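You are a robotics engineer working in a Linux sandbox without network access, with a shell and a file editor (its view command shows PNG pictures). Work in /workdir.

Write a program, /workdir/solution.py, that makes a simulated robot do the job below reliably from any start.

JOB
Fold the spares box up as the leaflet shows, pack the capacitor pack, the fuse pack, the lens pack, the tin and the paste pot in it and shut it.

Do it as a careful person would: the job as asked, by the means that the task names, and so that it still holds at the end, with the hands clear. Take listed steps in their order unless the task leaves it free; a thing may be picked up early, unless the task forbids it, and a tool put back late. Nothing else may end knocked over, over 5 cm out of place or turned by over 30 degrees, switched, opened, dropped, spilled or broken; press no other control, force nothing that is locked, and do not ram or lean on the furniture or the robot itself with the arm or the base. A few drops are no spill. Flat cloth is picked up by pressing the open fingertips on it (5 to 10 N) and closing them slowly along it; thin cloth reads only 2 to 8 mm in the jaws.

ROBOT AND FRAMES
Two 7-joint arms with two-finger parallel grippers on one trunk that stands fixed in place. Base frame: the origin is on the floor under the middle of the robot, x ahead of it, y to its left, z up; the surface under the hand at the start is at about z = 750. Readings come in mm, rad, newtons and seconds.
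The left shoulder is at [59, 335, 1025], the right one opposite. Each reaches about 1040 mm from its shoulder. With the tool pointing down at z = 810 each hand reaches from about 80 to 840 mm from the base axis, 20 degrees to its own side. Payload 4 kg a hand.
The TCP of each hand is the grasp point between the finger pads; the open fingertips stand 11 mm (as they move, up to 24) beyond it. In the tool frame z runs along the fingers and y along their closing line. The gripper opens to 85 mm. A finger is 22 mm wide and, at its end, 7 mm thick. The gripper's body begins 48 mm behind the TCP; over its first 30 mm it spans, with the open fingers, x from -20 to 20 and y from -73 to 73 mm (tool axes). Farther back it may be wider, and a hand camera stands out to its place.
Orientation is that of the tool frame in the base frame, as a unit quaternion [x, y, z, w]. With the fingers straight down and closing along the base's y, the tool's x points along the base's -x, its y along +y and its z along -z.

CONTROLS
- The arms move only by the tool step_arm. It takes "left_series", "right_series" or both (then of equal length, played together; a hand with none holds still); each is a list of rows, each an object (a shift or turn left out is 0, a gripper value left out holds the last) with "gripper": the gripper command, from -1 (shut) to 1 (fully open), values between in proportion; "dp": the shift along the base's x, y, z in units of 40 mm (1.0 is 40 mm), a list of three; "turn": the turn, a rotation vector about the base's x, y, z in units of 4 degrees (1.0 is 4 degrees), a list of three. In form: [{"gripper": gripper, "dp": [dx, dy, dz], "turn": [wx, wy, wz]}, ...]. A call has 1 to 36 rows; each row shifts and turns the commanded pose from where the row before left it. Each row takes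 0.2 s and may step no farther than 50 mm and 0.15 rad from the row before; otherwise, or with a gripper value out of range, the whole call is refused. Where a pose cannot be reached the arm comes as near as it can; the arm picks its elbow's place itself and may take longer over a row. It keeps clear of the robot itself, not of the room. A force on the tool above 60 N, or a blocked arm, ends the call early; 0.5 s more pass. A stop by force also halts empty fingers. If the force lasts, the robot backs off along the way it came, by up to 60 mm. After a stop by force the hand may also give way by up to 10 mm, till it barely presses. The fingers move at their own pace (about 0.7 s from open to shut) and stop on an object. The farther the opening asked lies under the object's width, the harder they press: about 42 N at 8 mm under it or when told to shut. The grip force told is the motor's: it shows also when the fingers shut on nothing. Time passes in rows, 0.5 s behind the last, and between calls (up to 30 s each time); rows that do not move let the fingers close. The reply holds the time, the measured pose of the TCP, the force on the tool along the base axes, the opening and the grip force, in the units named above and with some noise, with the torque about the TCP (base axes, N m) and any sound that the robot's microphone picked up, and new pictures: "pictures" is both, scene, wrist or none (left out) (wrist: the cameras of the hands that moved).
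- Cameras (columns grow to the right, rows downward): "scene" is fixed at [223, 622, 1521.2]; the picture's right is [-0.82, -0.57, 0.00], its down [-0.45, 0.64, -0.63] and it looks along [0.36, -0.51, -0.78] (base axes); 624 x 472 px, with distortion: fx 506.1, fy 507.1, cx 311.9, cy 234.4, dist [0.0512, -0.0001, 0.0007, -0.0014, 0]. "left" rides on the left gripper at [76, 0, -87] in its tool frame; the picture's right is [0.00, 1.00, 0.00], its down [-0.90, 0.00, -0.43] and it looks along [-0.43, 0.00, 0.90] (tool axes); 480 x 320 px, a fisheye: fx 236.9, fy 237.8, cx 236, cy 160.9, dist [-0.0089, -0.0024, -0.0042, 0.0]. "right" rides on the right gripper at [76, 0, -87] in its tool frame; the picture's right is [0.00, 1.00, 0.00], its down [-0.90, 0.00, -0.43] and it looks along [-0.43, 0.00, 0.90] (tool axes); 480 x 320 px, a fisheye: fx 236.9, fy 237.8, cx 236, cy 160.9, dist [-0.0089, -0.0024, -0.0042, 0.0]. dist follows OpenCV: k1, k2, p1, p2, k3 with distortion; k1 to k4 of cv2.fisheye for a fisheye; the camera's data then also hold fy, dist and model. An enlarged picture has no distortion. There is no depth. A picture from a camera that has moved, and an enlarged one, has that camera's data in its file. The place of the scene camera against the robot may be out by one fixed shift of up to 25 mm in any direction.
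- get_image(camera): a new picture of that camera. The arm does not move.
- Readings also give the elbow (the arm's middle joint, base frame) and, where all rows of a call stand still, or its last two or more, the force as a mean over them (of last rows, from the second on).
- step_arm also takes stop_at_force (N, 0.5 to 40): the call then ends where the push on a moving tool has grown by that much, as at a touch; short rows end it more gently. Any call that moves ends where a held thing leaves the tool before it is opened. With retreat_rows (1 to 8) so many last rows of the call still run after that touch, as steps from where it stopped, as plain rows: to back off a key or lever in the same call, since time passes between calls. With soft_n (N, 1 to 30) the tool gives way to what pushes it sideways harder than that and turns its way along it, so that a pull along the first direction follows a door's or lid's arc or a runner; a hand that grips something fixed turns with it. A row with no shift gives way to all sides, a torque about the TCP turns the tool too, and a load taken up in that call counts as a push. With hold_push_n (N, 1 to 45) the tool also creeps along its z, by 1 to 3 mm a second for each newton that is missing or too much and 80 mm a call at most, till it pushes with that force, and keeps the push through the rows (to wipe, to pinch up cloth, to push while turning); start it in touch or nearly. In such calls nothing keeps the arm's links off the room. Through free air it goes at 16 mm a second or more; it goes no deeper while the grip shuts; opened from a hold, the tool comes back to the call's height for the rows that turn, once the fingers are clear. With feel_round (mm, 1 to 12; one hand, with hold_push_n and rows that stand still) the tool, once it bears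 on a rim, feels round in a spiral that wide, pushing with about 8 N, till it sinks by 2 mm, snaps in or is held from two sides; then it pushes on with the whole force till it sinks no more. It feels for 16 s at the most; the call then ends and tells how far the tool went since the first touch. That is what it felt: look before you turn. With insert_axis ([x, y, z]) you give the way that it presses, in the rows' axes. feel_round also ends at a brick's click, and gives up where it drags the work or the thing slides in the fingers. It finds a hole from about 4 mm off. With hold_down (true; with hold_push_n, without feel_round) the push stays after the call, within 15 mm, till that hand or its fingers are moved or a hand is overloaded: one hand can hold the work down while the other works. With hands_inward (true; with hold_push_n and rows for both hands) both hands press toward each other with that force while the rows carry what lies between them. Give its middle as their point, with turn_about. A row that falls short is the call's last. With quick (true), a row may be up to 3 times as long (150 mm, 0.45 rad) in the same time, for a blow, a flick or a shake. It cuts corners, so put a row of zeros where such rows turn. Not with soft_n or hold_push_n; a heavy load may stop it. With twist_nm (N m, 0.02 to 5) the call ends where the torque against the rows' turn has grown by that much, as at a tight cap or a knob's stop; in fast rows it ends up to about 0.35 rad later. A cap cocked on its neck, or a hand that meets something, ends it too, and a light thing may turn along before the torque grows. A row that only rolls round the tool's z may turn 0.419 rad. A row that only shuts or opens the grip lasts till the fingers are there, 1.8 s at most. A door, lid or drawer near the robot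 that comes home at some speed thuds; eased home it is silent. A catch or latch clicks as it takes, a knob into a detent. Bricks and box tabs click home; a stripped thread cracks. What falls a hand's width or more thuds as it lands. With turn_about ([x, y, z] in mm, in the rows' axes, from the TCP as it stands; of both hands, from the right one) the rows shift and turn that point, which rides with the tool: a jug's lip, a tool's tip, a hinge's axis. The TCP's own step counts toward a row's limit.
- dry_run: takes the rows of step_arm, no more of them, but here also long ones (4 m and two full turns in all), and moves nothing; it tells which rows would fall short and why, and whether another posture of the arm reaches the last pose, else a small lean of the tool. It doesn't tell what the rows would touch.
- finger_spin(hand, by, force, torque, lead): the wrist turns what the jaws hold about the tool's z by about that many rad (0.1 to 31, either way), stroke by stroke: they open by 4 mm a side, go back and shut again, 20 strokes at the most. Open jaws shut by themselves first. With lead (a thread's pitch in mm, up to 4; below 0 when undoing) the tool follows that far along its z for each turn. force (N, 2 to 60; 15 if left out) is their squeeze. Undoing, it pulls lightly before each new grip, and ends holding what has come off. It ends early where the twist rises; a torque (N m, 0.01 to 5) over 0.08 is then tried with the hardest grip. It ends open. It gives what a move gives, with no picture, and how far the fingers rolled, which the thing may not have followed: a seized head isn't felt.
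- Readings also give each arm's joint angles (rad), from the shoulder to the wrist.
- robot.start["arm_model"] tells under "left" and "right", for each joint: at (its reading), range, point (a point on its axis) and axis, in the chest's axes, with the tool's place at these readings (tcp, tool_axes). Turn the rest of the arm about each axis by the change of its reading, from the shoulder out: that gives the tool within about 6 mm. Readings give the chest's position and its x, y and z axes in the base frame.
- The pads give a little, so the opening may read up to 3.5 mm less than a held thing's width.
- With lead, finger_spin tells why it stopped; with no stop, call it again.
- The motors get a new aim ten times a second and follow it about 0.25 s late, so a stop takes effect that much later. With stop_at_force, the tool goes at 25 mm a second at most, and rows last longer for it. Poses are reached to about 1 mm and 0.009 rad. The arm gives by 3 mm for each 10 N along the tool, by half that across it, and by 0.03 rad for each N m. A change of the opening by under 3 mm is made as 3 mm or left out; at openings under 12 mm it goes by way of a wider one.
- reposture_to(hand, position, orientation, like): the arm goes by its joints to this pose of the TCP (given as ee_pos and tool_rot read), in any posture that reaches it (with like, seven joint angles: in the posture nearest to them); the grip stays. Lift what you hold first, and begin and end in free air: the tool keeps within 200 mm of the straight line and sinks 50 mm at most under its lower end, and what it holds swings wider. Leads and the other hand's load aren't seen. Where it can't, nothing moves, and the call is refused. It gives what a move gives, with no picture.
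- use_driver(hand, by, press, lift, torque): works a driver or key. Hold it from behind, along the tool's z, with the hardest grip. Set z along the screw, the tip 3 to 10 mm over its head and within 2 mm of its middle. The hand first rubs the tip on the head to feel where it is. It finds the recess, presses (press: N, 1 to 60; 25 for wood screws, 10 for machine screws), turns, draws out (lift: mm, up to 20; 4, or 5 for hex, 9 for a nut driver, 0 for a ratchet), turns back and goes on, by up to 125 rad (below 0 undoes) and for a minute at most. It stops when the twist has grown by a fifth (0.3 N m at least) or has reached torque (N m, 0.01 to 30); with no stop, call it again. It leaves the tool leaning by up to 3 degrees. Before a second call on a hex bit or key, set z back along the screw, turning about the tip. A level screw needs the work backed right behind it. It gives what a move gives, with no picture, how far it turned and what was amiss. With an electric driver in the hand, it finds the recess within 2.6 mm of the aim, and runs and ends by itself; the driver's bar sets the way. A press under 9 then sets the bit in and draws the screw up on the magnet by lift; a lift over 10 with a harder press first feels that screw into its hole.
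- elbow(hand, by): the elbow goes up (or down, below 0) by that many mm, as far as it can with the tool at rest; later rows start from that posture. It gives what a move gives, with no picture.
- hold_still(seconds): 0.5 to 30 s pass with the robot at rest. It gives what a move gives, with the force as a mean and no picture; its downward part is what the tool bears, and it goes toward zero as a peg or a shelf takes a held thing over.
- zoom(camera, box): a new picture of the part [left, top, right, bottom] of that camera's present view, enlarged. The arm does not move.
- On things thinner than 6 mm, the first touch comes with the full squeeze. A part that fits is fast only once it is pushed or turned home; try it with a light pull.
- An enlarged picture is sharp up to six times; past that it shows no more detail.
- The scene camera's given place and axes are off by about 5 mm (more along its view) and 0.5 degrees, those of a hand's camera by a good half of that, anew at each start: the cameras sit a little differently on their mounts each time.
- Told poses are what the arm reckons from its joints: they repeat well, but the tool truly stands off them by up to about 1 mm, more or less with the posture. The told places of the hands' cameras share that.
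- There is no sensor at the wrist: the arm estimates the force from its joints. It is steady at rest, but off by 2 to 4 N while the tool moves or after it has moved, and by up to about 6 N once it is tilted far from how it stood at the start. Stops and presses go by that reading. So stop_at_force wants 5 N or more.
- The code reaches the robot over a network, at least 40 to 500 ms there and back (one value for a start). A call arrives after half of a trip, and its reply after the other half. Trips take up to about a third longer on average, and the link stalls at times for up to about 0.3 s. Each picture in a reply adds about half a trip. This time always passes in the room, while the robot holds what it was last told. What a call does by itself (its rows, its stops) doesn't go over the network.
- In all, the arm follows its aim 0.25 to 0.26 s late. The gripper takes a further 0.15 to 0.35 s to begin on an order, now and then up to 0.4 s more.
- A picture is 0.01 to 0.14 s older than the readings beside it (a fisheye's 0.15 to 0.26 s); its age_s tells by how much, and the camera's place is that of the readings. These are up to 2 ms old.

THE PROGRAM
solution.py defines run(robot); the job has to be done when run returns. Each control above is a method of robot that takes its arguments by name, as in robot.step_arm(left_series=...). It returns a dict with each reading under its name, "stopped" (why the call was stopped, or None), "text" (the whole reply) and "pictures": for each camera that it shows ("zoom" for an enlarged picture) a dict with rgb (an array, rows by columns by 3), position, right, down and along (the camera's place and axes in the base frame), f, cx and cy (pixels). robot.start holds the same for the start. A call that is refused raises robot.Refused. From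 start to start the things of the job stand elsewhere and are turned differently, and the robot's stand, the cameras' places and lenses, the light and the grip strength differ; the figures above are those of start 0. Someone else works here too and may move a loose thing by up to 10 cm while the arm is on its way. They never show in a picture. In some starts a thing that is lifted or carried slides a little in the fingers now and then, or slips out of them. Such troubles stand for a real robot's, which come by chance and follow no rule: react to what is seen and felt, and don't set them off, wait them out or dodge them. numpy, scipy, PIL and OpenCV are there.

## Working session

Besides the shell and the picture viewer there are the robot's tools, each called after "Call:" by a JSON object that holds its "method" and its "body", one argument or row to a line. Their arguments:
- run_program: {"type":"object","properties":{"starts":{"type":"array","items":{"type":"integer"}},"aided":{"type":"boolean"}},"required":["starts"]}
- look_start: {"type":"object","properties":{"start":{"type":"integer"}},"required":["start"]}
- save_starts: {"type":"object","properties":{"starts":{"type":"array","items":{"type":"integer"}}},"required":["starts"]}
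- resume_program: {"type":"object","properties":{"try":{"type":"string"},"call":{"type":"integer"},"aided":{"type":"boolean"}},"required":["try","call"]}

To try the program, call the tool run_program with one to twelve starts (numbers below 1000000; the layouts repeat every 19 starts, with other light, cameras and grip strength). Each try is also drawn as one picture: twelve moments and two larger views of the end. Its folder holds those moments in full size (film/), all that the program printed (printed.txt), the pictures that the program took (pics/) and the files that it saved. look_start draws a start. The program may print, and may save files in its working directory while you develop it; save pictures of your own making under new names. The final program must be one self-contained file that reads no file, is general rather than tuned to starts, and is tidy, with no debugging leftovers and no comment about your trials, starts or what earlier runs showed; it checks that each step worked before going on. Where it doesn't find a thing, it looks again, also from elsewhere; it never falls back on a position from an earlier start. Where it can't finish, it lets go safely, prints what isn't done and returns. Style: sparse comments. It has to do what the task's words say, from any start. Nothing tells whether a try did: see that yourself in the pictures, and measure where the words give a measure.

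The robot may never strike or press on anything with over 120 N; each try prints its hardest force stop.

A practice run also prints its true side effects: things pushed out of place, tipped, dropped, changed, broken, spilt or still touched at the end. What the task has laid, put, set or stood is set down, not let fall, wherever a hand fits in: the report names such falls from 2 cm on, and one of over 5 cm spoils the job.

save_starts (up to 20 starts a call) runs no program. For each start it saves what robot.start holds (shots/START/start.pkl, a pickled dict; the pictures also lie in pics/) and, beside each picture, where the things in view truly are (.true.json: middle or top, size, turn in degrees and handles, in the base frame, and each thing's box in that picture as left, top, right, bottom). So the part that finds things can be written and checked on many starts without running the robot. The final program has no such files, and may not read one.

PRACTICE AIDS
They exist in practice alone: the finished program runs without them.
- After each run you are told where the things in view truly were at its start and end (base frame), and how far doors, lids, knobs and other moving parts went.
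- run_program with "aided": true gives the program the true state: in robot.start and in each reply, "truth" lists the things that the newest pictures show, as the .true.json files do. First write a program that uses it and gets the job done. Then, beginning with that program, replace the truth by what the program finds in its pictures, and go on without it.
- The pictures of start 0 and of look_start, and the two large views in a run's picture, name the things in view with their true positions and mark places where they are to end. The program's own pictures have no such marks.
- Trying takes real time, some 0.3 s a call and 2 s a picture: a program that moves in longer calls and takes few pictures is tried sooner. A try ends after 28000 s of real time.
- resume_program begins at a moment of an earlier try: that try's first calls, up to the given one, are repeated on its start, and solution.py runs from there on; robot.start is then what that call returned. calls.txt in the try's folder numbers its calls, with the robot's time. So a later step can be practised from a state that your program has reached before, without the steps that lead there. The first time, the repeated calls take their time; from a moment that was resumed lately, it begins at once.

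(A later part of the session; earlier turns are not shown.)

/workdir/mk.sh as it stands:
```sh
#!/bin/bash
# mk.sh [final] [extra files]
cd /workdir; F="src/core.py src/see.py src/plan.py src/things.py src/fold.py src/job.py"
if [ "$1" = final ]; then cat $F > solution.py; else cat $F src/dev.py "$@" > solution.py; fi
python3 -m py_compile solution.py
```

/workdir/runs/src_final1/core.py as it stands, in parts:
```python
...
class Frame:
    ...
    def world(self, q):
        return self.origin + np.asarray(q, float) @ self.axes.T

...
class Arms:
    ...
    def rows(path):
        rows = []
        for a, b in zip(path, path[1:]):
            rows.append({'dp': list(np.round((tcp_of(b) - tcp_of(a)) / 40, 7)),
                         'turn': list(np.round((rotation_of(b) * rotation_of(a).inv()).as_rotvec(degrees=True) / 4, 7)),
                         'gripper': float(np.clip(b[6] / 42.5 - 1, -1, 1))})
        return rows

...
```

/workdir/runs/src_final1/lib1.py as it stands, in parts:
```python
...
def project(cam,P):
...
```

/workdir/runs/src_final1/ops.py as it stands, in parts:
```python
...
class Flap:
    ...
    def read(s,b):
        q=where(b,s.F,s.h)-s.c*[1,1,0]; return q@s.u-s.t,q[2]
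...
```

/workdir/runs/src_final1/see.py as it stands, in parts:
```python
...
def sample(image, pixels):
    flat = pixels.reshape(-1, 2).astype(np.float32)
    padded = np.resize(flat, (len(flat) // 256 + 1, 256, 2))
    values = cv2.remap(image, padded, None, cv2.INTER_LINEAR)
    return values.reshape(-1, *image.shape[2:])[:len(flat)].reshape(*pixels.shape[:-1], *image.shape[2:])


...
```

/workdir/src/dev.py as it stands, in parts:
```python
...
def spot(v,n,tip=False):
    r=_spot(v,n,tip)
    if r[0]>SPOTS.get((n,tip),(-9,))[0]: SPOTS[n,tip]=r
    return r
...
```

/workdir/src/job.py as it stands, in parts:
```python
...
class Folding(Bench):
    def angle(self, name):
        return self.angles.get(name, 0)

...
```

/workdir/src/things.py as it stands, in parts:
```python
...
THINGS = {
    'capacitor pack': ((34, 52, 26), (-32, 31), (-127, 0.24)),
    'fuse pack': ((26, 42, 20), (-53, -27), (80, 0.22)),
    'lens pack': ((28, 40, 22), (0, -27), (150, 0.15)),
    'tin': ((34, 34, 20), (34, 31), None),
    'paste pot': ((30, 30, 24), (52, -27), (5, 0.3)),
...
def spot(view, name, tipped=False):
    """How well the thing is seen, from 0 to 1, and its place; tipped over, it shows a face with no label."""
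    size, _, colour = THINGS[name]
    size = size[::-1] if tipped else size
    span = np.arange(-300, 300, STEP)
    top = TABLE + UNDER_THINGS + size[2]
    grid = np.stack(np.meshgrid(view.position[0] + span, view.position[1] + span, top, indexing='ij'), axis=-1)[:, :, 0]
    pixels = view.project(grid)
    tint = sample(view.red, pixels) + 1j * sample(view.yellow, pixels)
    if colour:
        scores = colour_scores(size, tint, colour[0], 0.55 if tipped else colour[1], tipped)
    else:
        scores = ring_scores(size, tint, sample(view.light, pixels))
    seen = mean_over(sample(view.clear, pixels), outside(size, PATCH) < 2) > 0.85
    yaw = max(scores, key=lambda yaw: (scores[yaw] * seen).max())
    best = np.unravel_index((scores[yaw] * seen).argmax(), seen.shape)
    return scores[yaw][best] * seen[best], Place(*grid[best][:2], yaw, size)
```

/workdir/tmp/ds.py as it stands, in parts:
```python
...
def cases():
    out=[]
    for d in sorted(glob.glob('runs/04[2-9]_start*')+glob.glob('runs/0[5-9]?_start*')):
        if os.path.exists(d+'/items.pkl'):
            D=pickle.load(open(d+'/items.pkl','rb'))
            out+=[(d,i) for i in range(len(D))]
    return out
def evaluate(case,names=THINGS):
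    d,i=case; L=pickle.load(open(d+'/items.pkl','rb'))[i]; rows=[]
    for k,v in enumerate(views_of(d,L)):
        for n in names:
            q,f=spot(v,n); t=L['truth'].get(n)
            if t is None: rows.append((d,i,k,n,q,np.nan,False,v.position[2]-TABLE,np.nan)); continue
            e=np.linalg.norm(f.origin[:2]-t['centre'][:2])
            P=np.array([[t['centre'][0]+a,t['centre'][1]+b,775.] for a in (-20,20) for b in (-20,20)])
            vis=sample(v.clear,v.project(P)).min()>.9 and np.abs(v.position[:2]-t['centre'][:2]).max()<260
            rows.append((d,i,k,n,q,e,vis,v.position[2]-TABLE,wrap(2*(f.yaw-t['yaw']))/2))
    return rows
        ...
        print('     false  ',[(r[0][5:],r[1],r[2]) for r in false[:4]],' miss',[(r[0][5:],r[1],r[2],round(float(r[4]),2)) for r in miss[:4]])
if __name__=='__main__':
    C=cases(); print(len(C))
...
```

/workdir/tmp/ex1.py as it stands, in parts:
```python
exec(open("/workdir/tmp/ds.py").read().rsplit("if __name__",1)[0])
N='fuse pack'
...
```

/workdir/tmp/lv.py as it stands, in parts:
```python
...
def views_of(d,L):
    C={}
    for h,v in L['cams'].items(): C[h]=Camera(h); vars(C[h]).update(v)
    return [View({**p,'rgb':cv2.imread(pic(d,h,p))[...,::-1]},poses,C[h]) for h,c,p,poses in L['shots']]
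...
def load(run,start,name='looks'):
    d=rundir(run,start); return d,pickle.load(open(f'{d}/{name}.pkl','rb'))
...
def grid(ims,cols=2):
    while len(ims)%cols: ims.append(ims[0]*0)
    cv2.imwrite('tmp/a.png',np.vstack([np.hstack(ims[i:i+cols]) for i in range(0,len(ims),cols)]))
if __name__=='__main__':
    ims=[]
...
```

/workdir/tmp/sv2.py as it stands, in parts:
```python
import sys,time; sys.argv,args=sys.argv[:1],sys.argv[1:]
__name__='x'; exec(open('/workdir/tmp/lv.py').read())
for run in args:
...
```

Call:
{"method": "run_program", "body": {
  "starts": [14,511,102,7],
  "aided": true
}}

```text
start 14: the program ran to its end; ended at 209 s after 106 calls; force stops 0; side effects: none; picture: runs/061_start14/film.png
truly, at the start (base frame, mm): spares box middle [571.0, 53.0, 752.0], turned -42.0 degrees; capacitor pack middle [595.0, -361.0, 767.0], turned -159.0 degrees; spares box inside top [572.0, 54.0, 753.0], turned -42.0 degrees; fuse pack middle [553.0, -194.0, 764.0], turned -152.0 degrees; lens pack middle [532.0, -297.0, 765.0], turned -161.0 degrees; tin middle [593.0, -269.0, 764.0], turned -150.0 degrees; paste pot middle [491.0, -222.0, 766.0], turned -150.0 degrees; spares box left front ear middle [414.0, 65.0, 752.0], turned to 0.0 degrees (shut 90.0, open 0.0); spares box left side middle [479.0, 137.0, 752.0], turned to 0.0 degrees (shut 90.0, open 0.0); spares box front wall middle [507.0, -17.0, 752.0], turned to -0.0 degrees (shut 90.0, open 0.0); spares box wall top middle [490.0, -36.0, 752.0], turned to 0.0 degrees (shut 90.0, open 0.0); black parts tray middle [560.0, -284.0, 755.0], turned -156.0 degrees; spares box inner wall middle [473.0, -55.0, 752.0], turned to 0.0 degrees (shut 90.0, open 0.0);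 spares box left back ear middle [542.0, 206.0, 752.0], turned to 0.0 degrees (shut 90.0, open 0.0); spares box back wall middle [634.0, 123.0, 752.0], turned to 0.0 degrees (shut 90.0, open 0.0); spares box right front ear middle [597.0, -102.0, 752.0], turned to -0.0 degrees (shut 90.0, open 0.0)
truly, at the end (base frame, mm): spares box middle [571.0, 53.0, 752.0], turned -42.0 degrees; capacitor pack middle [591.0, -351.0, 771.0], turned -156.0 degrees; spares box inside top [572.0, 54.0, 753.0], turned -42.0 degrees; fuse pack middle [553.0, -188.0, 767.0], turned -150.0 degrees; lens pack middle [533.0, -289.0, 768.0], turned -162.0 degrees; tin middle [593.0, -269.0, 764.0], turned -150.0 degrees; paste pot middle [491.0, -222.0, 766.0], turned -150.0 degrees; black parts tray middle [560.0, -284.0, 755.0], turned -156.0 degrees; spares box right front ear middle [597.0, -102.0, 752.0], turned to -0.0 degrees (shut 90.0, open 0.0); spares box inner wall middle [473.0, -55.0, 752.0], turned to 0.0 degrees (shut 90.0, open 0.0); spares box wall top middle [490.0, -36.0, 752.0], turned to 0.0 degrees (shut 90.0, open 0.0); spares box front wall middle [507.0, -17.0, 752.0], turned to -0.0 degrees (shut 90.0, open 0.0); spares box right side middle [662.0, -31.0, 752.0], turned to -0.0 degrees (shut 90.0, open 0.0); spares box left front ear middle [414.0, 65.0, 752.0], turned to 0.0 degrees (shut 90.0, open 0.0); spares box right back ear middle [725.0, 39.0, 752.0], turned to 0.0 degrees (shut 90.0, open 0.0); spares box left side middle [479.0, 137.0, 752.0], turned to 0.0 degrees (shut 90.0, open 0.0)
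truly, parts that move: spares box left front ear turns from 90 (shut) to 0 (open) degrees: 0 at the start, 0 to 0 on the way, 0 at the end; spares box left side turns from 90 (shut) to 0 (open) degrees: 0 at the start, 0 to 0 on the way, 0 at the end; spares box front wall turns from 90 (shut) to 0 (open) degrees: -0 at the start, -0 to -0 on the way, -0 at the end; spares box wall top turns from 90 (shut) to 0 (open) degrees: 0 at the start, 0 to 0 on the way, 0 at the end; spares box inner wall turns from 90 (shut) to 0 (open) degrees: 0 at the start, 0 to 0 on the way, 0 at the end; spares box left back ear turns from 90 (shut) to 0 (open) degrees: 0 at the start, 0 to 0 on the way, 0 at the end; spares box back wall turns from 90 (shut) to 0 (open) degrees: 0 at the start, 0 to 0 on the way, 0 at the end; spares box right front ear turns from 90 (shut) to 0 (open) degrees: -0 at the start, -0 to -0 on the way, -0 at the end

start 511: the program ran to its end; ended at 134 s after 80 calls; force stops 0; side effects: none; picture: runs/061_start511/film.png
truly, at the start (base frame, mm): spares box middle [582.0, 21.0, 752.0], turned -68.0 degrees; capacitor pack middle [538.0, -246.0, 767.0], turned 87.0 degrees; spares box inside top [583.0, 22.0, 753.0], turned -68.0 degrees; fuse pack middle [708.0, -276.0, 764.0], turned 94.0 degrees; lens pack middle [623.0, -215.0, 765.0], turned 85.0 degrees; tin middle [623.0, -282.0, 764.0], turned 96.0 degrees; paste pot middle [708.0, -207.0, 766.0], turned 96.0 degrees; black parts tray middle [623.0, -246.0, 755.0], turned 90.0 degrees; spares box left front ear middle [445.0, 99.0, 752.0], turned to -0.0 degrees (shut 90.0, open 0.0); spares box inner wall middle [447.0, -34.0, 752.0], turned to 0.0 degrees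 (shut 90.0, open 0.0); spares box wall top middle [470.0, -24.0, 752.0], turned to 0.0 degrees (shut 90.0, open 0.0); spares box front wall middle [494.0, -14.0, 752.0], turned to -0.0 degrees (shut 90.0, open 0.0); spares box right front ear middle [539.0, -130.0, 752.0], turned to 0.0 degrees (shut 90.0, open 0.0); spares box left side middle [535.0, 136.0, 752.0], turned to -0.0 degrees (shut 90.0, open 0.0); spares box right side middle [628.0, -94.0, 752.0], turned to 0.0 degrees (shut 90.0, open 0.0); spares box left back ear middle [622.0, 171.0, 752.0], turned to 0.0 degrees (shut 90.0, open 0.0)
truly, at the end (base frame, mm): spares box middle [582.0, 21.0, 752.0], turned -68.0 degrees; capacitor pack middle [538.0, -246.0, 767.0], turned 87.0 degrees; spares box inside top [583.0, 22.0, 753.0], turned -68.0 degrees; fuse pack middle [708.0, -276.0, 764.0], turned 94.0 degrees; lens pack middle [623.0, -215.0, 765.0], turned 85.0 degrees; tin middle [623.0, -282.0, 764.0], turned 96.0 degrees; paste pot middle [708.0, -207.0, 766.0], turned 96.0 degrees; black parts tray middle [623.0, -246.0, 755.0], turned 90.0 degrees; spares box right side middle [628.0, -94.0, 752.0], turned to 0.0 degrees (shut 90.0, open 0.0); spares box right back ear middle [715.0, -58.0, 752.0], turned to 0.0 degrees (shut 90.0, open 0.0); spares box right front ear middle [539.0, -130.0, 752.0], turned to 0.0 degrees (shut 90.0, open 0.0); spares box right lid wing middle [797.0, -14.0, 752.0], turned to 0.0 degrees (shut 90.0, open 0.0); leaflet middle [939.0, -73.0, 883.0], turned -107.0 degrees; spares box back wall middle [669.0, 57.0, 752.0], turned to 0.0 degrees (shut 90.0, open 0.0); spares box front wall middle [494.0, -14.0, 752.0], turned to -0.0 degrees (shut 90.0, open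 0.0); spares box wall top middle [470.0, -24.0, 752.0], turned to 0.0 degrees (shut 90.0, open 0.0)
truly, parts that move: spares box left front ear turns from 90 (shut) to 0 (open) degrees: -0 at the start, -0 to -0 on the way, -0 at the end; spares box inner wall turns from 90 (shut) to 0 (open) degrees: 0 at the start, 0 to 0 on the way, 0 at the end; spares box wall top turns from 90 (shut) to 0 (open) degrees: 0 at the start, 0 to 0 on the way, 0 at the end; spares box front wall turns from 90 (shut) to 0 (open) degrees: -0 at the start, -0 to -0 on the way, -0 at the end; spares box right front ear turns from 90 (shut) to 0 (open) degrees: 0 at the start, 0 to 0 on the way, 0 at the end; spares box left side turns from 90 (shut) to 0 (open) degrees: -0 at the start, -0 to -0 on the way, -0 at the end; spares box right side turns from 90 (shut) to 0 (open) degrees: 0 at the start, 0 to 0 on the way, 0 at the end; spares box left back ear turns from 90 (shut) to 0 (open) degrees: 0 at the start, 0 to 0 on the way, 0 at the end

start 102: the program ran to its end; ended at 150 s after 78 calls; force stops 0; side effects: none; picture: runs/061_start102/film.png
truly, at the start (base frame, mm): spares box middle [541.0, 219.0, 752.0], turned -67.0 degrees; capacitor pack middle [548.0, -220.0, 767.0], turned 122.0 degrees; spares box inside top [542.0, 220.0, 753.0], turned -67.0 degrees; fuse pack middle [705.0, -146.0, 764.0], turned 129.0 degrees; lens pack middle [600.0, -145.0, 765.0], turned 120.0 degrees; tin middle [639.0, -200.0, 764.0], turned 131.0 degrees; paste pot middle [665.0, -90.0, 766.0], turned 131.0 degrees; spares box front wall middle [454.0, 183.0, 752.0], turned to -0.0 degrees (shut 90.0, open 0.0); spares box back wall middle [628.0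, 255.0, 752.0], turned to 0.0 degrees (shut 90.0, open 0.0); spares box left side middle [493.0, 334.0, 752.0], turned to 0.0 degrees (shut 90.0, open 0.0); spares box wall top middle [430.0, 173.0, 752.0], turned to 0.0 degrees (shut 90.0, open 0.0); spares box right side middle [588.0, 104.0, 752.0], turned to 0.0 degrees (shut 90.0, open 0.0); spares box inner wall middle [406.0, 163.0, 752.0], turned to 0.0 degrees (shut 90.0, open 0.0); spares box left front ear middle [404.0, 296.0, 752.0], turned to -0.0 degrees (shut 90.0, open 0.0); spares box left back ear middle [579.0, 369.0, 752.0], turned to 0.0 degrees (shut 90.0, open 0.0); spares box right front ear middle [499.0, 67.0, 752.0], turned to -0.0 degrees (shut 90.0, open 0.0)
truly, at the end (base frame, mm): spares box middle [541.0, 219.0, 752.0], turned -67.0 degrees; capacitor pack middle [548.0, -220.0, 767.0], turned 122.0 degrees; spares box inside top [542.0, 220.0, 753.0], turned -67.0 degrees; fuse pack middle [705.0, -146.0, 764.0], turned 129.0 degrees; lens pack middle [600.0, -145.0, 765.0], turned 120.0 degrees; tin middle [639.0, -200.0, 764.0], turned 131.0 degrees; paste pot middle [665.0, -90.0, 766.0], turned 131.0 degrees; black parts tray middle [618.0, -170.0, 755.0], turned 125.0 degrees; spares box right side middle [588.0, 104.0, 752.0], turned to 0.0 degrees (shut 90.0, open 0.0); spares box right front ear middle [499.0, 67.0, 752.0], turned to -0.0 degrees (shut 90.0, open 0.0); spares box right back ear middle [675.0, 141.0, 752.0], turned to 0.0 degrees (shut 90.0, open 0.0); leaflet middle [929.0, 22.0, 883.0], turned -89.0 degrees; spares box right lid wing middle [756.0, 185.0, 752.0], turned to 0.0 degrees (shut 90.0, open 0.0); spares box left side middle [493.0, 334.0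, 752.0], turned to 0.0 degrees (shut 90.0, open 0.0); spares box left front ear middle [404.0, 296.0, 752.0], turned to -0.0 degrees (shut 90.0, open 0.0); spares box left back ear middle [579.0, 369.0, 752.0], turned to 0.0 degrees (shut 90.0, open 0.0)
truly, parts that move: spares box front wall turns from 90 (shut) to 0 (open) degrees: -0 at the start, -0 to -0 on the way, -0 at the end; spares box back wall turns from 90 (shut) to 0 (open) degrees: 0 at the start, 0 to 0 on the way, 0 at the end; spares box left side turns from 90 (shut) to 0 (open) degrees: 0 at the start, 0 to 0 on the way, 0 at the end; spares box wall top turns from 90 (shut) to 0 (open) degrees: 0 at the start, 0 to 0 on the way, 0 at the end; spares box right side turns from 90 (shut) to 0 (open) degrees: 0 at the start, 0 to 0 on the way, 0 at the end; spares box inner wall turns from 90 (shut) to 0 (open) degrees: 0 at the start, 0 to 0 on the way, 0 at the end; spares box left front ear turns from 90 (shut) to 0 (open) degrees: -0 at the start, -0 to -0 on the way, -0 at the end; spares box left back ear turns from 90 (shut) to 0 (open) degrees: 0 at the start, 0 to 0 on the way, 0 at the end

start 7: the program ran to its end; ended at 131 s after 80 calls; force stops 0; side effects: none; picture: runs/061_start7/film.png
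truly, at the start (base frame, mm): spares box middle [541.0, 219.0, 752.0], turned -67.0 degrees; capacitor pack middle [548.0, -220.0, 767.0], turned 122.0 degrees; spares box inside top [542.0, 220.0, 753.0], turned -67.0 degrees; fuse pack middle [705.0, -146.0, 764.0], turned 129.0 degrees; lens pack middle [600.0, -145.0, 765.0], turned 120.0 degrees; tin middle [639.0, -200.0, 764.0], turned 131.0 degrees; paste pot middle [665.0, -90.0, 766.0], turned 131.0 degrees; spares box right side middle [588.0, 104.0, 752.0], turned to 0.0 degrees (shut 90.0, open 0.0); spares box right front ear middle [499.0, 67.0, 752.0], turned to -0.0 degrees (shut 90.0, open 0.0); spares box front wall middle [454.0, 183.0, 752.0], turned to -0.0 degrees (shut 90.0, open 0.0); black parts tray middle [618.0, -170.0, 755.0], turned 125.0 degrees; spares box wall top middle [430.0, 173.0, 752.0], turned to 0.0 degrees (shut 90.0, open 0.0); spares box inner wall middle [406.0, 163.0, 752.0], turned to 0.0 degrees (shut 90.0, open 0.0); spares box right back ear middle [675.0, 141.0, 752.0], turned to 0.0 degrees (shut 90.0, open 0.0); spares box back wall middle [628.0, 255.0, 752.0], turned to 0.0 degrees (shut 90.0, open 0.0); spares box left side middle [493.0, 334.0, 752.0], turned to 0.0 degrees (shut 90.0, open 0.0)
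truly, at the end (base frame, mm): spares box middle [541.0, 219.0, 752.0], turned -67.0 degrees; capacitor pack middle [548.0, -220.0, 767.0], turned 122.0 degrees; spares box inside top [542.0, 220.0, 753.0], turned -67.0 degrees; fuse pack middle [705.0, -146.0, 764.0], turned 129.0 degrees; lens pack middle [600.0, -145.0, 765.0], turned 120.0 degrees; tin middle [639.0, -200.0, 764.0], turned 131.0 degrees; paste pot middle [665.0, -90.0, 766.0], turned 131.0 degrees; black parts tray middle [618.0, -170.0, 755.0], turned 125.0 degrees; spares box right side middle [588.0, 104.0, 752.0], turned to 0.0 degrees (shut 90.0, open 0.0); spares box right front ear middle [499.0, 67.0, 752.0], turned to -0.0 degrees (shut 90.0, open 0.0); spares box right back ear middle [675.0, 141.0, 752.0], turned to 0.0 degrees (shut 90.0, open 0.0); leaflet middle [929.0, 22.0, 883.0], turned -89.0 degrees; spares box right lid wing middle [756.0, 185.0, 752.0], turned to 0.0 degrees (shut 90.0, open 0.0); spares box left side middle [493.0, 334.0, 752.0], turned to 0.0 degrees (shut 90.0, open 0.0); spares box left front ear middle [404.0, 296.0, 752.0], turned to -0.0 degrees (shut 90.0, open 0.0); spares box left back ear middle [579.0, 369.0, 752.0], turned to 0.0 degrees (shut 90.0, open 0.0)
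truly, parts that move: spares box right side turns from 90 (shut) to 0 (open) degrees: 0 at the start, 0 to 0 on the way, 0 at the end; spares box right front ear turns from 90 (shut) to 0 (open) degrees: -0 at the start, -0 to -0 on the way, -0 at the end; spares box front wall turns from 90 (shut) to 0 (open) degrees: -0 at the start, -0 to -0 on the way, -0 at the end; spares box wall top turns from 90 (shut) to 0 (open) degrees: 0 at the start, 0 to 0 on the way, 0 at the end; spares box inner wall turns from 90 (shut) to 0 (open) degrees: 0 at the start, 0 to 0 on the way, 0 at the end; spares box right back ear turns from 90 (shut) to 0 (open) degrees: 0 at the start, 0 to 0 on the way, 0 at the end; spares box back wall turns from 90 (shut) to 0 (open) degrees: 0 at the start, 0 to 0 on the way, 0 at the end; spares box left side turns from 90 (shut) to 0 (open) degrees: 0 at the start, 0 to 0 on the way, 0 at the end
```

```bash
cd /workdir; ./mk.sh final; for d in runs/061_*; do echo "== $d"; grep -v "ELBOW\|EASE" $d/out.txt | tail -n +3 | cut -c1-190; done
```

```text
== runs/061_start102
tipping[<<run_path>.Job object at 0x7eff1dfb9be0>] s1 c15 t24 at [539. 218.] -68
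   i0 c22 cap 0.75 -0,0 | fus 0.68 -3,2 | len 0.80 -3,2 | tin 1.01 -3,2 | pas 0.79 -2,1
   i1 c25 cap 0.82 -1,2 | fus 0.71 -1,0 | len 0.81 -2,1 | tin 1.00 -2,2 | pas 0.80 -1,1
  tip capacitor pack margin -10
   i2 c28 cap 0.76 0,2 | fus 0.88 -1,-0 | len 0.90 -1,0 | tin 1.00 -1,1 | pas 0.90 -1,1
  tip fuse pack margin -67
   i3 c31 cap 0.74 -1,3 | fus 0.74 -1,-1 | len 0.87 -2,1 | tin 0.97 -2,1 | pas 0.88 -1,0
  tip lens pack margin -30
   i4 c34 cap 0.75 -1,1 | fus 0.18  | len 0.00  | tin 1.02 -2,0 | pas 0.07 
   i5 c37 cap 0.75 -1,2 | fus 0.68 -1,0 | len 0.80 -2,2 | tin 1.00 -1,2 | pas 0.79 -1,1
   i6 c40 cap 0.00  | fus 0.75 -3,2 | len 0.10  | tin 0.29  | pas 0.80 -2,1
   i7 c44 cap 0.76 -0,0 | fus 0.71 -1,-0 | len 0.77 0,-1 | tin 1.01 -1,-0 | pas 0.71 -0,-1
   i8 c47 cap 0.25  | fus 0.42 0,-3 | fus~ 0.88 -21,-22 | len 0.12  | tin 1.02 -1,-1 | pas 0.18 
  true capacitor pack [548.0, -220.0, 767.0] 122.0 0
   i9 c51 cap 0.82 -2,2 | fus 0.74 -1,0 | len 0.85 -1,-1 | tin 0.96 -1,0 | pas 0.35 -9,-29
   i10 c54 cap 0.44 -6,12 | fus 0.59 -1,-2 | len 0.88 -1,-0 | tin 0.91 -1,1 | pas 0.34 -9,-25 | pas~ 0.43 -20,-19
  true fuse pack [705.0, -146.0, 764.0] 129.0 0
   i11 c57 cap 0.60 1,3 | fus 0.91 -2,1 | len 0.88 -0,2 | tin 0.21  | pas 0.94 -1,1
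   i12 c60 cap 0.31 19,34 | fus 0.86 -0,0 | len 0.85 -0,0 | tin 0.21  | pas 0.94 -1,1
  true lens pack [600.0, -145.0, 765.0] 120.0 0
   i13 c63 cap 0.23  | fus 0.81 -0,-1 | len 0.88 -2,1 | tin 0.13  | pas 0.91 -1,0
   i14 c66 cap 0.15  | fus 0.81 -1,1 | len 0.85 -1,-0 | tin 0.12  | pas 0.89 -2,0
   i15 c69 cap 0.81 -0,1 | fus 0.86 -1,1 | len 0.89 0,-0 | tin 0.98 -1,1 | pas 0.36 -8,-25
   i16 c72 cap 0.50 -5,9 | fus 0.84 -2,1 | len 0.90 -0,-0 | tin 0.98 -2,1 | pas 0.37 -20,-13
   i17 c75 cap 0.00  | fus 0.29  | len 0.33 -15,31 | tin 1.00 -2,2 | pas 0.91 -1,2
   i18 c78 cap 0.00  | fus 0.16  | len 0.03  | tin 0.84 -1,3 | pas 0.85 -0,1
== runs/061_start14
tipping[<<run_path>.Job object at 0x7f0ce3bb5be0>] s1 c15 t21 at [568.  53.] -42
   i0 c22 cap 0.77 -1,0 | fus 0.71 -1,1 | len 0.83 -1,1 | tin 1.02 -1,1 | pas 0.72 -1,1
   i1 c25 cap 0.80 1,0 | fus 0.64 1,1 | len 0.75 1,1 | tin 0.96 0,-0 | pas 0.64 0,1
  tip capacitor pack margin 66
   i2 c37 cap 0.41 -2,21 | cap~ 0.61 -1,3 | fus 0.89 1,1 | len 0.30 33,13 | tin 1.01 0,1 | pas 0.80 0,1
  tip fuse pack margin 72
   i3 c48 cap 0.32 -9,19 | fus 0.30 -12,19 | fus~ 0.71 0,-2 | len 0.87 2,2 | tin 0.94 -1,1 | pas 0.81 -1,0
  tip lens pack margin 56
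   i4 c60 cap 0.30 -8,21 | fus 0.32 5,-18 | len 0.31 -7,19 | tin 1.01 -1,0 | pas 0.74 -1,-0
   i5 c63 cap 0.00  | fus 0.30 -10,17 | fus~ 0.89 -3,2 | len 0.00  | tin 0.65 2,5 | pas 0.36 -22,16
   i6 c66 cap 0.00  | fus 0.16  | len 0.00  | tin 0.04  | pas 0.09 
   i7 c70 cap 0.00  | fus 0.30  | fus~ 0.41 -2,-3 | len 0.31 -7,17 | tin 1.01 0,0 | pas 0.84 -1,-0
   i8 c74 cap 0.27  | fus 0.21  | len 0.28  | tin 1.02 -0,1 | pas 0.10 
  true capacitor pack [591.0, -351.0, 771.0] -156.0 90
   i9 c78 cap 0.32 -10,20 | fus 0.04  | len 0.30 -9,20 | len~ 0.49 0,0 | tin 0.61 0,1 | pas 0.00 
   i10 c82 cap 0.31 -8,21 | fus 0.05  | len 0.29  | len~ 0.73 2,1 | tin 0.83 0,2 | pas 0.37 8,-26
  true fuse pack [553.0, -188.0, 767.0] -150.0 90
   i11 c85 cap 0.28  | cap~ 0.55 -3,6 | fus 0.30 9,-17 | fus~ 0.99 -1,1 | len 0.30  | len~ 0.57 8,6 | tin 0.10  | pas 0.81 -1,2
   i12 c88 cap 0.25  | fus 0.23  | fus~ 0.90 1,4 | len 0.32 30,6 | len~ 0.91 -0,5 | tin 0.05  | pas 0.33 6,37
  true lens pack [533.0, -289.0, 768.0] -162.0 90
   i13 c91 cap 0.20  | fus 0.27  | fus~ 0.43 -231,-86 | len 0.33 -6,18 | len~ 0.81 -1,1 | tin 0.98 -1,1 | pas 0.94 0,0
   i14 c94 cap 0.10  | fus 0.31 9,-14 | fus~ 0.60 -1,-3 | len 0.29  | len~ 0.92 -1,3 | tin 0.98 -1,1 | pas 0.94 1,1
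   i15 c97 cap 0.23  | fus 0.30  | fus~ 0.81 3,-2 | len 0.29  | len~ 0.49 22,6 | tin 0.98 1,1 | pas 0.80 1,0
   i16 c100 cap 0.12  | fus 0.29  | fus~ 0.68 3,1 | len 0.28  | len~ 0.56 20,5 | tin 0.98 0,1 | pas 0.36 -7,23 | pas~ 0.44 30,10
   i17 c103 cap 0.43 -8,19 | cap~ 0.58 -2,4 | fus 0.31 9,-15 | fus~ 0.41 -2,-0 | len 0.31 6,-22 | len~ 0.80 -1,2 | tin 1.00 0,1 | pas 0.94 0,1
   i18 c106 cap 0.30 -8,23 | cap~ 0.62 -2,6 | fus 0.31 -9,16 | fus~ 0.75 -0,1 | len 0.32 -1,15 | len~ 0.90 2,4 | tin 0.99 0,2 | pas 0.86 0,0
== runs/061_start511
tipping[<<run_path>.Job object at 0x7fb54f7bdbe0>] s1 c16 t24 at [580.  21.] -68
   i0 c24 cap 0.79 0,0 | fus 0.72 1,2 | len 0.76 -1,1 | tin 1.01 1,2 | pas 0.73 -1,0
   i1 c27 cap 0.83 0,3 | fus 0.71 1,1 | len 0.83 -1,2 | tin 0.97 1,1 | pas 0.81 -0,1
  tip capacitor pack margin -15
   i2 c30 cap 0.80 2,1 | fus 0.93 0,1 | len 0.91 1,2 | tin 0.98 1,1 | pas 0.88 0,1
  tip fuse pack margin -55
   i3 c33 cap 0.77 1,2 | fus 0.77 0,1 | len 0.89 -0,1 | tin 0.98 -0,2 | pas 0.88 -1,1
  tip lens pack margin -22
   i4 c36 cap 0.78 -1,-0 | fus 0.76 0,1 | len 0.79 -0,0 | tin 1.02 -0,1 | pas 0.72 -1,-0
   i5 c39 cap 0.35 28,-0 | fus 0.67 0,3 | len 0.73 -0,2 | tin 1.00 -0,3 | pas 0.73 -1,1
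   i6 c42 cap 0.00  | fus 0.19  | len 0.00  | tin 0.26  | pas 0.33 6,30 | pas~ 0.83 -21,30
   i7 c46 cap 0.79 -0,-0 | fus 0.36 -2,16 | fus~ 0.40 -20,16 | len 0.80 -1,0 | tin 0.34 -6,4 | pas 0.72 -1,-0
   i8 c49 cap 0.35 28,-3 | fus 0.71 0,-1 | len 0.70 -0,-1 | tin 1.02 -0,0 | pas 0.65 0,0
  true capacitor pack [538.0, -246.0, 767.0] 87.0 0
   i9 c53 cap 0.82 0,3 | fus 0.72 -0,1 | len 0.83 -1,2 | tin 0.98 -1,1 | pas 0.80 -0,1
   i10 c56 cap 0.72 0,8 | fus 0.69 -0,2 | len 0.84 -1,2 | tin 0.11  | pas 0.78 -2,2
  true fuse pack [708.0, -276.0, 764.0] 94.0 0
   i11 c59 cap 0.79 2,2 | fus 0.93 0,2 | len 0.91 1,1 | tin 0.98 1,2 | pas 0.88 0,0
   i12 c62 cap 0.68 3,2 | fus 0.89 1,1 | len 0.91 0,1 | tin 0.96 2,2 | pas 0.91 -1,1
  true lens pack [623.0, -215.0, 765.0] 85.0 0
   i13 c65 cap 0.78 1,3 | fus 0.59 -1,7 | len 0.89 0,2 | tin 0.99 0,3 | pas 0.87 -1,1
   i14 c68 cap 0.35 -27,9 | fus 0.22  | len 0.85 -1,2 | tin 0.83 1,4 | pas 0.83 -0,1
   i15 c71 cap 0.86 1,1 | fus 0.79 0,1 | len 0.91 -0,0 | tin 0.96 -0,3 | pas 0.87 -1,1
   i16 c74 cap 0.85 1,1 | fus 0.76 0,-0 | len 0.93 -0,0 | tin 0.97 -0,1 | pas 0.86 -1,1
   i17 c77 cap 0.72 2,2 | fus 0.88 -0,1 | len 0.86 1,1 | tin 0.19  | pas 0.92 -0,1
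   i18 c80 cap 0.62 3,4 | fus 0.83 -1,4 | len 0.86 0,3 | tin 0.26  | pas 0.88 -1,2
== runs/061_start7
tipping[<<run_path>.Job object at 0x7f9fb49bdbe0>] s1 c15 t20 at [540. 219.] -67
   i0 c22 cap 0.79 -0,0 | fus 0.71 -2,1 | len 0.82 -2,2 | tin 1.01 -2,1 | pas 0.79 -1,1
   i1 c26 cap 0.85 -0,2 | fus 0.72 0,0 | len 0.83 -1,1 | tin 0.98 -1,2 | pas 0.79 -0,-0
  tip capacitor pack margin -11
   i2 c29 cap 0.81 1,1 | fus 0.90 -1,1 | len 0.93 0,-0 | tin 0.98 0,1 | pas 0.89 -0,0
  tip fuse pack margin -67
   i3 c32 cap 0.77 0,2 | fus 0.75 1,-0 | len 0.89 -1,0 | tin 0.97 -1,1 | pas 0.84 0,-1
  tip lens pack margin -29
   i4 c35 cap 0.79 -0,0 | fus 0.17  | len 0.00  | tin 1.01 -1,0 | pas 0.08 
   i5 c38 cap 0.76 -1,3 | fus 0.70 -2,1 | len 0.82 -0,0 | tin 1.00 -0,1 | pas 0.80 -1,1
   i6 c41 cap 0.00  | fus 0.78 -2,3 | len 0.20  | tin 0.32 92,66 | pas 0.80 -0,1
   i7 c45 cap 0.80 0,0 | fus 0.70 -1,-0 | len 0.79 1,-1 | tin 0.99 -1,-0 | pas 0.69 0,-1
   i8 c49 cap 0.26  | fus 0.43 0,-2 | fus~ 0.87 -19,-23 | len 0.00  | tin 1.01 -1,-1 | pas 0.17 
  true capacitor pack [548.0, -220.0, 767.0] 122.0 0
   i9 c53 cap 0.84 0,2 | fus 0.74 -1,0 | len 0.87 -1,-1 | tin 0.95 -1,2 | pas 0.41 -6,-27
   i10 c56 cap 0.53 -4,10 | fus 0.74 -1,0 | len 0.90 -1,1 | tin 0.92 -1,2 | pas 0.35 -7,-26 | pas~ 0.46 -19,-18
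  true fuse pack [705.0, -146.0, 764.0] 129.0 0
   i11 c59 cap 0.70 3,2 | fus 0.92 0,-0 | len 0.91 0,0 | tin 0.18  | pas 0.92 1,1
   i12 c62 cap 0.31 20,37 | fus 0.89 -0,0 | len 0.89 -0,1 | tin 0.11  | pas 0.91 1,-0
  true lens pack [600.0, -145.0, 765.0] 120.0 0
   i13 c65 cap 0.21  | fus 0.83 -0,-0 | len 0.91 -0,0 | tin 0.13  | pas 0.89 -1,1
   i14 c68 cap 0.19  | fus 0.83 -0,1 | len 0.86 -0,2 | tin 0.14  | pas 0.90 -1,1
   i15 c71 cap 0.84 1,0 | fus 0.88 -0,-0 | len 0.93 -0,0 | tin 0.99 -0,1 | pas 0.36 -11,-23
   i16 c74 cap 0.50 -5,9 | fus 0.86 -1,1 | len 0.94 0,0 | tin 0.96 -1,1 | pas 0.36 -20,-13
   i17 c77 cap 0.00  | fus 0.32 8,25 | len 0.33 -13,30 | tin 0.98 0,2 | pas 0.92 -0,0
   i18 c80 cap 0.00  | fus 0.13  | len 0.04  | tin 0.89 -1,3 | pas 0.86 0,1
```

```bash
cd /workdir; cat > tmp/iv.py <<'EOF'
exec(open('/workdir/tmp/lv.py').read().split("if __name__")[0])
ims=[]
for a in sys.argv[1:]:
    run,start,i=map(int,a.split(':')); d,D=load(run,start,'items')
    for v in views_of(d,D[i])[:2]:
        im=cv2.resize(np.uint8((v.rgb[...,::-1]*(0.55+0.45*v.clear[...,None])).clip(0,255)),None,fx=1.3,fy=1.3,interpolation=cv2.INTER_CUBIC)
        for n in THINGS:
          for tip in (False,True)[:1+bool(THINGS[n][2])]:
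            q,f=spot(v,n,tip); w,l,h=f.size; P=v.project(f.world([(a*l/2,b*w/2,3.5+h) for a,b in ((1,1),(1,-1),(-1,-1),(-1,1))]))*1.3
            if q>0.4: cv2.putText(im,'%s%s %.2f'%(n[:3],'~'*tip,q),(int(P[:,0].max()),int(P[:,1].mean())+12*tip),0,0.45,(0,255,255*tip),1); cv2.polylines(im,[P.astype(np.int32)],True,(0,255,255*tip),1)
        cv2.putText(im,a,(4,14),0,0.5,(0,255,255),1); ims.append(im)
grid(ims,3)
EOF
python3 tmp/iv.py 61:511:10 61:14:4 61:14:9 61:14:10 61:14:17 61:14:12
```

```text
(no output)
```

View /workdir/tmp/a.png

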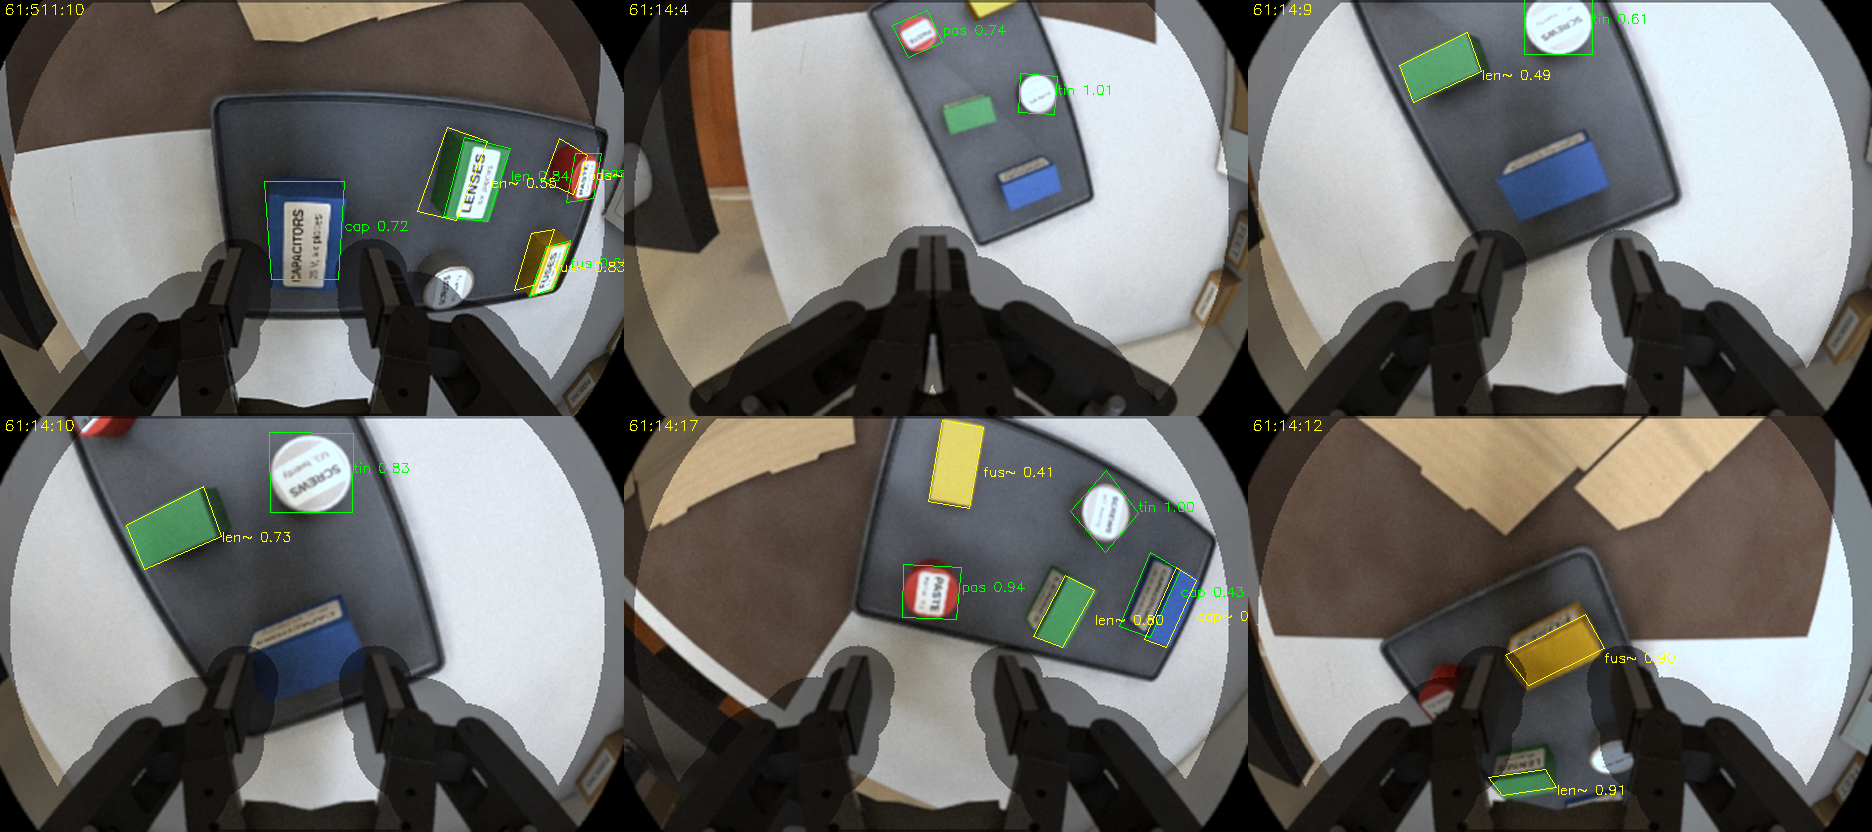

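```bash
cd /workdir; cat > tmp/ds2.py <<'EOF'
exec(open('/workdir/tmp/ds.py').read().split("def evaluate")[0])
src=open('src/things.py').read()
STR=float(sys.argv[1]); exec(src.replace('0.55 if tipped','%f if tipped'%STR))
NAMES=[n for n in THINGS if THINGS[n][2]]
def ev(case):
    d,i=case; L=pickle.load(open(d+'/items.pkl','rb'))[i]; rows=[]
    for k,v in enumerate(views_of(d,L)):
        for n in NAMES:
            q,f=spot(v,n,True); t=L['truth'].get(n)
            e=np.linalg.norm(f.origin[:2]-t['centre'][:2]) if t else 999
            lying=bool(t) and t.get('tilt',0)>45
            vis=False
            if lying:
                P=np.array([[t['centre'][0]+a,t['centre'][1]+b,778.] for a in (-18,18) for b in (-18,18)])
                vis=sample(v.clear,v.project(P)).min()>.9
            rows.append((d[5:],i,k,n,float(q),float(e),lying,vis,float(spot(v,n)[0]) if lying else 0))
    return rows
if __name__=='__main__':
    C=cases(); C=[c for j,c in enumerate(C) if '061_start14' in c[0] or j%int(sys.argv[2])==0]; print(len(C))
    with mp.Pool() as p: rows=sum(p.map(ev,C),[])
    for n in NAMES:
        R=[r for r in rows if r[3]==n]
        print(n,'lying:',['%.2f/%.0f/u%.2f'%(r[4],r[5],r[8]) for r in R if r[7]])
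        print('    false:',[(r[0],r[1],round(r[4],2)) for r in sorted([r for r in R if r[5]>45],key=lambda r:-r[4])[:6]])
EOF
time python3 tmp/ds2.py 0.35 3
```

```text
242
capacitor pack lying: ['0.85/3/u0.41', '0.97/1/u0.32', '0.95/2/u0.30', '0.71/3/u0.27', '0.93/2/u0.32', '0.87/4/u0.43', '0.94/6/u0.30']
    false: [('061_start14', 12, 0.05), ('042_start12', 5, 0.04), ('049_start107', 5, 0.04), ('055_start126', 5, 0.03), ('061_start14', 14, 0.01), ('051_start115', 3, 0.0)]
fuse pack lying: ['0.73/1/u0.30', '0.95/3/u0.30', '0.97/3/u0.30', '0.97/2/u0.30', '0.73/2/u0.30', '0.66/2/u0.29', '0.98/1/u0.31']
    false: [('048_start18', 11, 0.83), ('048_start4', 11, 0.83), ('046_start1', 15, 0.83), ('050_start109', 14, 0.82), ('049_start102', 11, 0.82), ('055_start303', 11, 0.82)]
lens pack lying: ['0.86/1/u0.31', '0.87/5/u0.28', '0.97/2/u0.30', '0.93/2/u0.29', '0.99/2/u0.33', '0.98/2/u0.31']
    false: [('055_start111', 5, 0.73), ('061_start102', 8, 0.05), ('061_start7', 8, 0.0), ('061_start14', 5, 0.0), ('051_start115', 0, 0.0), ('046_start1', 0, 0.0)]
paste pot lying: []
    false: [('055_start111', 5, 0.7), ('048_start29', 8, 0.52), ('051_start124', 8, 0.31), ('061_start102', 8, 0.26), ('051_start118', 6, 0.11), ('051_start111', 2, 0.11)]
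real	2m42.031s
user	4m24.659s
sys	0m29.147s
```

```bash
cd /workdir; sed -i "s/exec(open('\/workdir\/tmp\/lv.py').read().split(\"if __name__\")\[0\])/&\nexec(open('src\/things.py').read().replace('0.55 if tipped','0.35 if tipped'))/" tmp/iv.py; python3 tmp/iv.py 48:18:11 46:1:15 55:111:5 48:29:8 55:303:11 51:124:8
```

```text
(no output)
```

View /workdir/tmp/a.png

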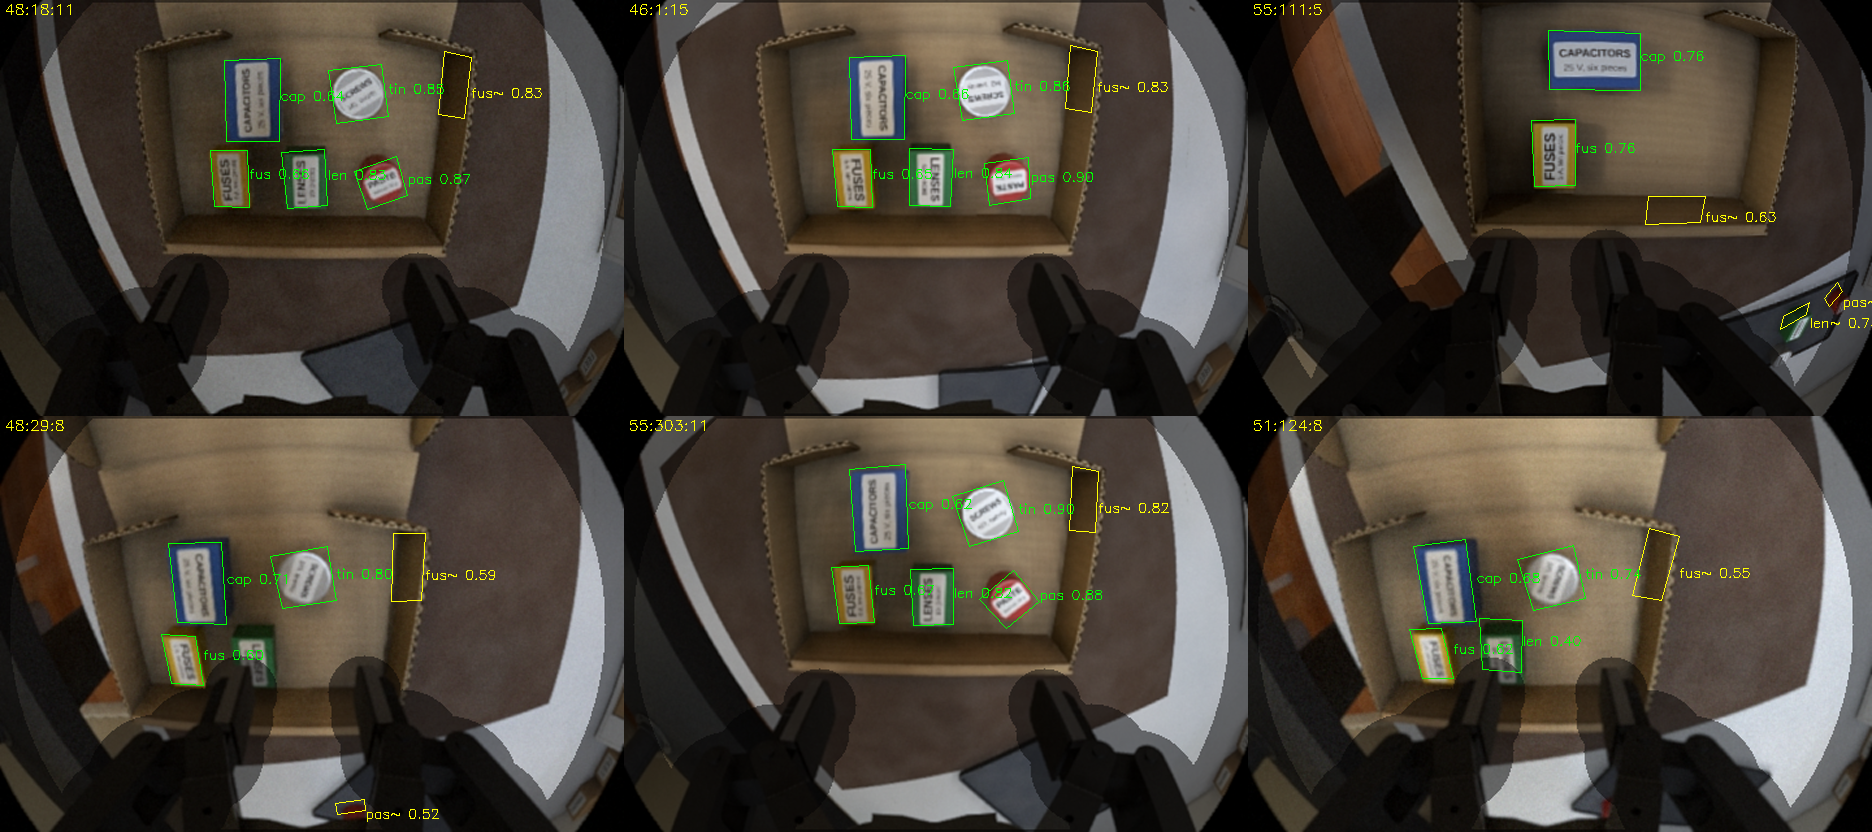

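```bash
cd /workdir; cat > tmp/ds3.py <<'EOF'
exec(open('/workdir/tmp/lv.py').read().split("if __name__")[0])
exec(open('src/things.py').read().replace('0.55 if tipped','0.35 if tipped'))
for a in sys.argv[1:]:
    run,start,i=map(int,a.split(':')); d,D=load(run,start,'items'); v=views_of(d,D[i])[0]
    q,f=spot(v,'fuse pack',True); w,l,h=f.size
    P=v.project(f.world([(x*l/2,y*w/2,3.5+h) for x in np.linspace(-.7,.7,6) for y in np.linspace(-.6,.6,4)]))
    t=sample(v.red,P)+1j*sample(v.yellow,P)
    print(a,'q%.2f hue %.0f str %.2f light %.0f'%(q,np.median(np.angle(t,deg=True)),np.median(abs(t)),np.median(sample(v.light,P))))
EOF
python3 tmp/ds3.py 61:14:{3,5,7,11,12,14,15,16,17,18} 48:18:11 46:1:15 55:111:5 48:29:8 55:303:11 51:124:8 50:109:14 49:102:11 61:102:8 61:7:8 61:511:10
```

```text
61:14:3 q0.73 hue 87 str 0.85 light 220
61:14:5 q0.95 hue 88 str 0.85 light 224
61:14:7 q0.97 hue 98 str 0.67 light 253
61:14:11 q0.97 hue 81 str 1.36 light 160
61:14:12 q0.83 hue 80 str 1.46 light 130
61:14:14 q0.79 hue 83 str 0.75 light 211
61:14:15 q0.73 hue 82 str 1.00 light 195
61:14:16 q0.66 hue 82 str 1.10 light 196
61:14:17 q0.95 hue 85 str 0.67 light 218
61:14:18 q0.98 hue 83 str 0.83 light 207
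48:18:11 q0.83 hue 64 str 0.77 light 34
46:1:15 q0.83 hue 62 str 0.63 light 47
55:111:5 q0.63 hue 58 str 0.57 light 49
48:29:8 q0.59 hue 63 str 0.57 light 49
55:303:11 q0.82 hue 63 str 0.67 light 48
51:124:8 q0.55 hue 64 str 0.61 light 56
50:109:14 q0.82 hue 62 str 0.68 light 42
49:102:11 q0.82 hue 63 str 0.61 light 54
61:102:8 q0.88 hue 81 str 1.58 light 58
61:7:8 q0.89 hue 81 str 1.29 light 77
61:511:10 q0.82 hue 80 str 1.61 light 70
```

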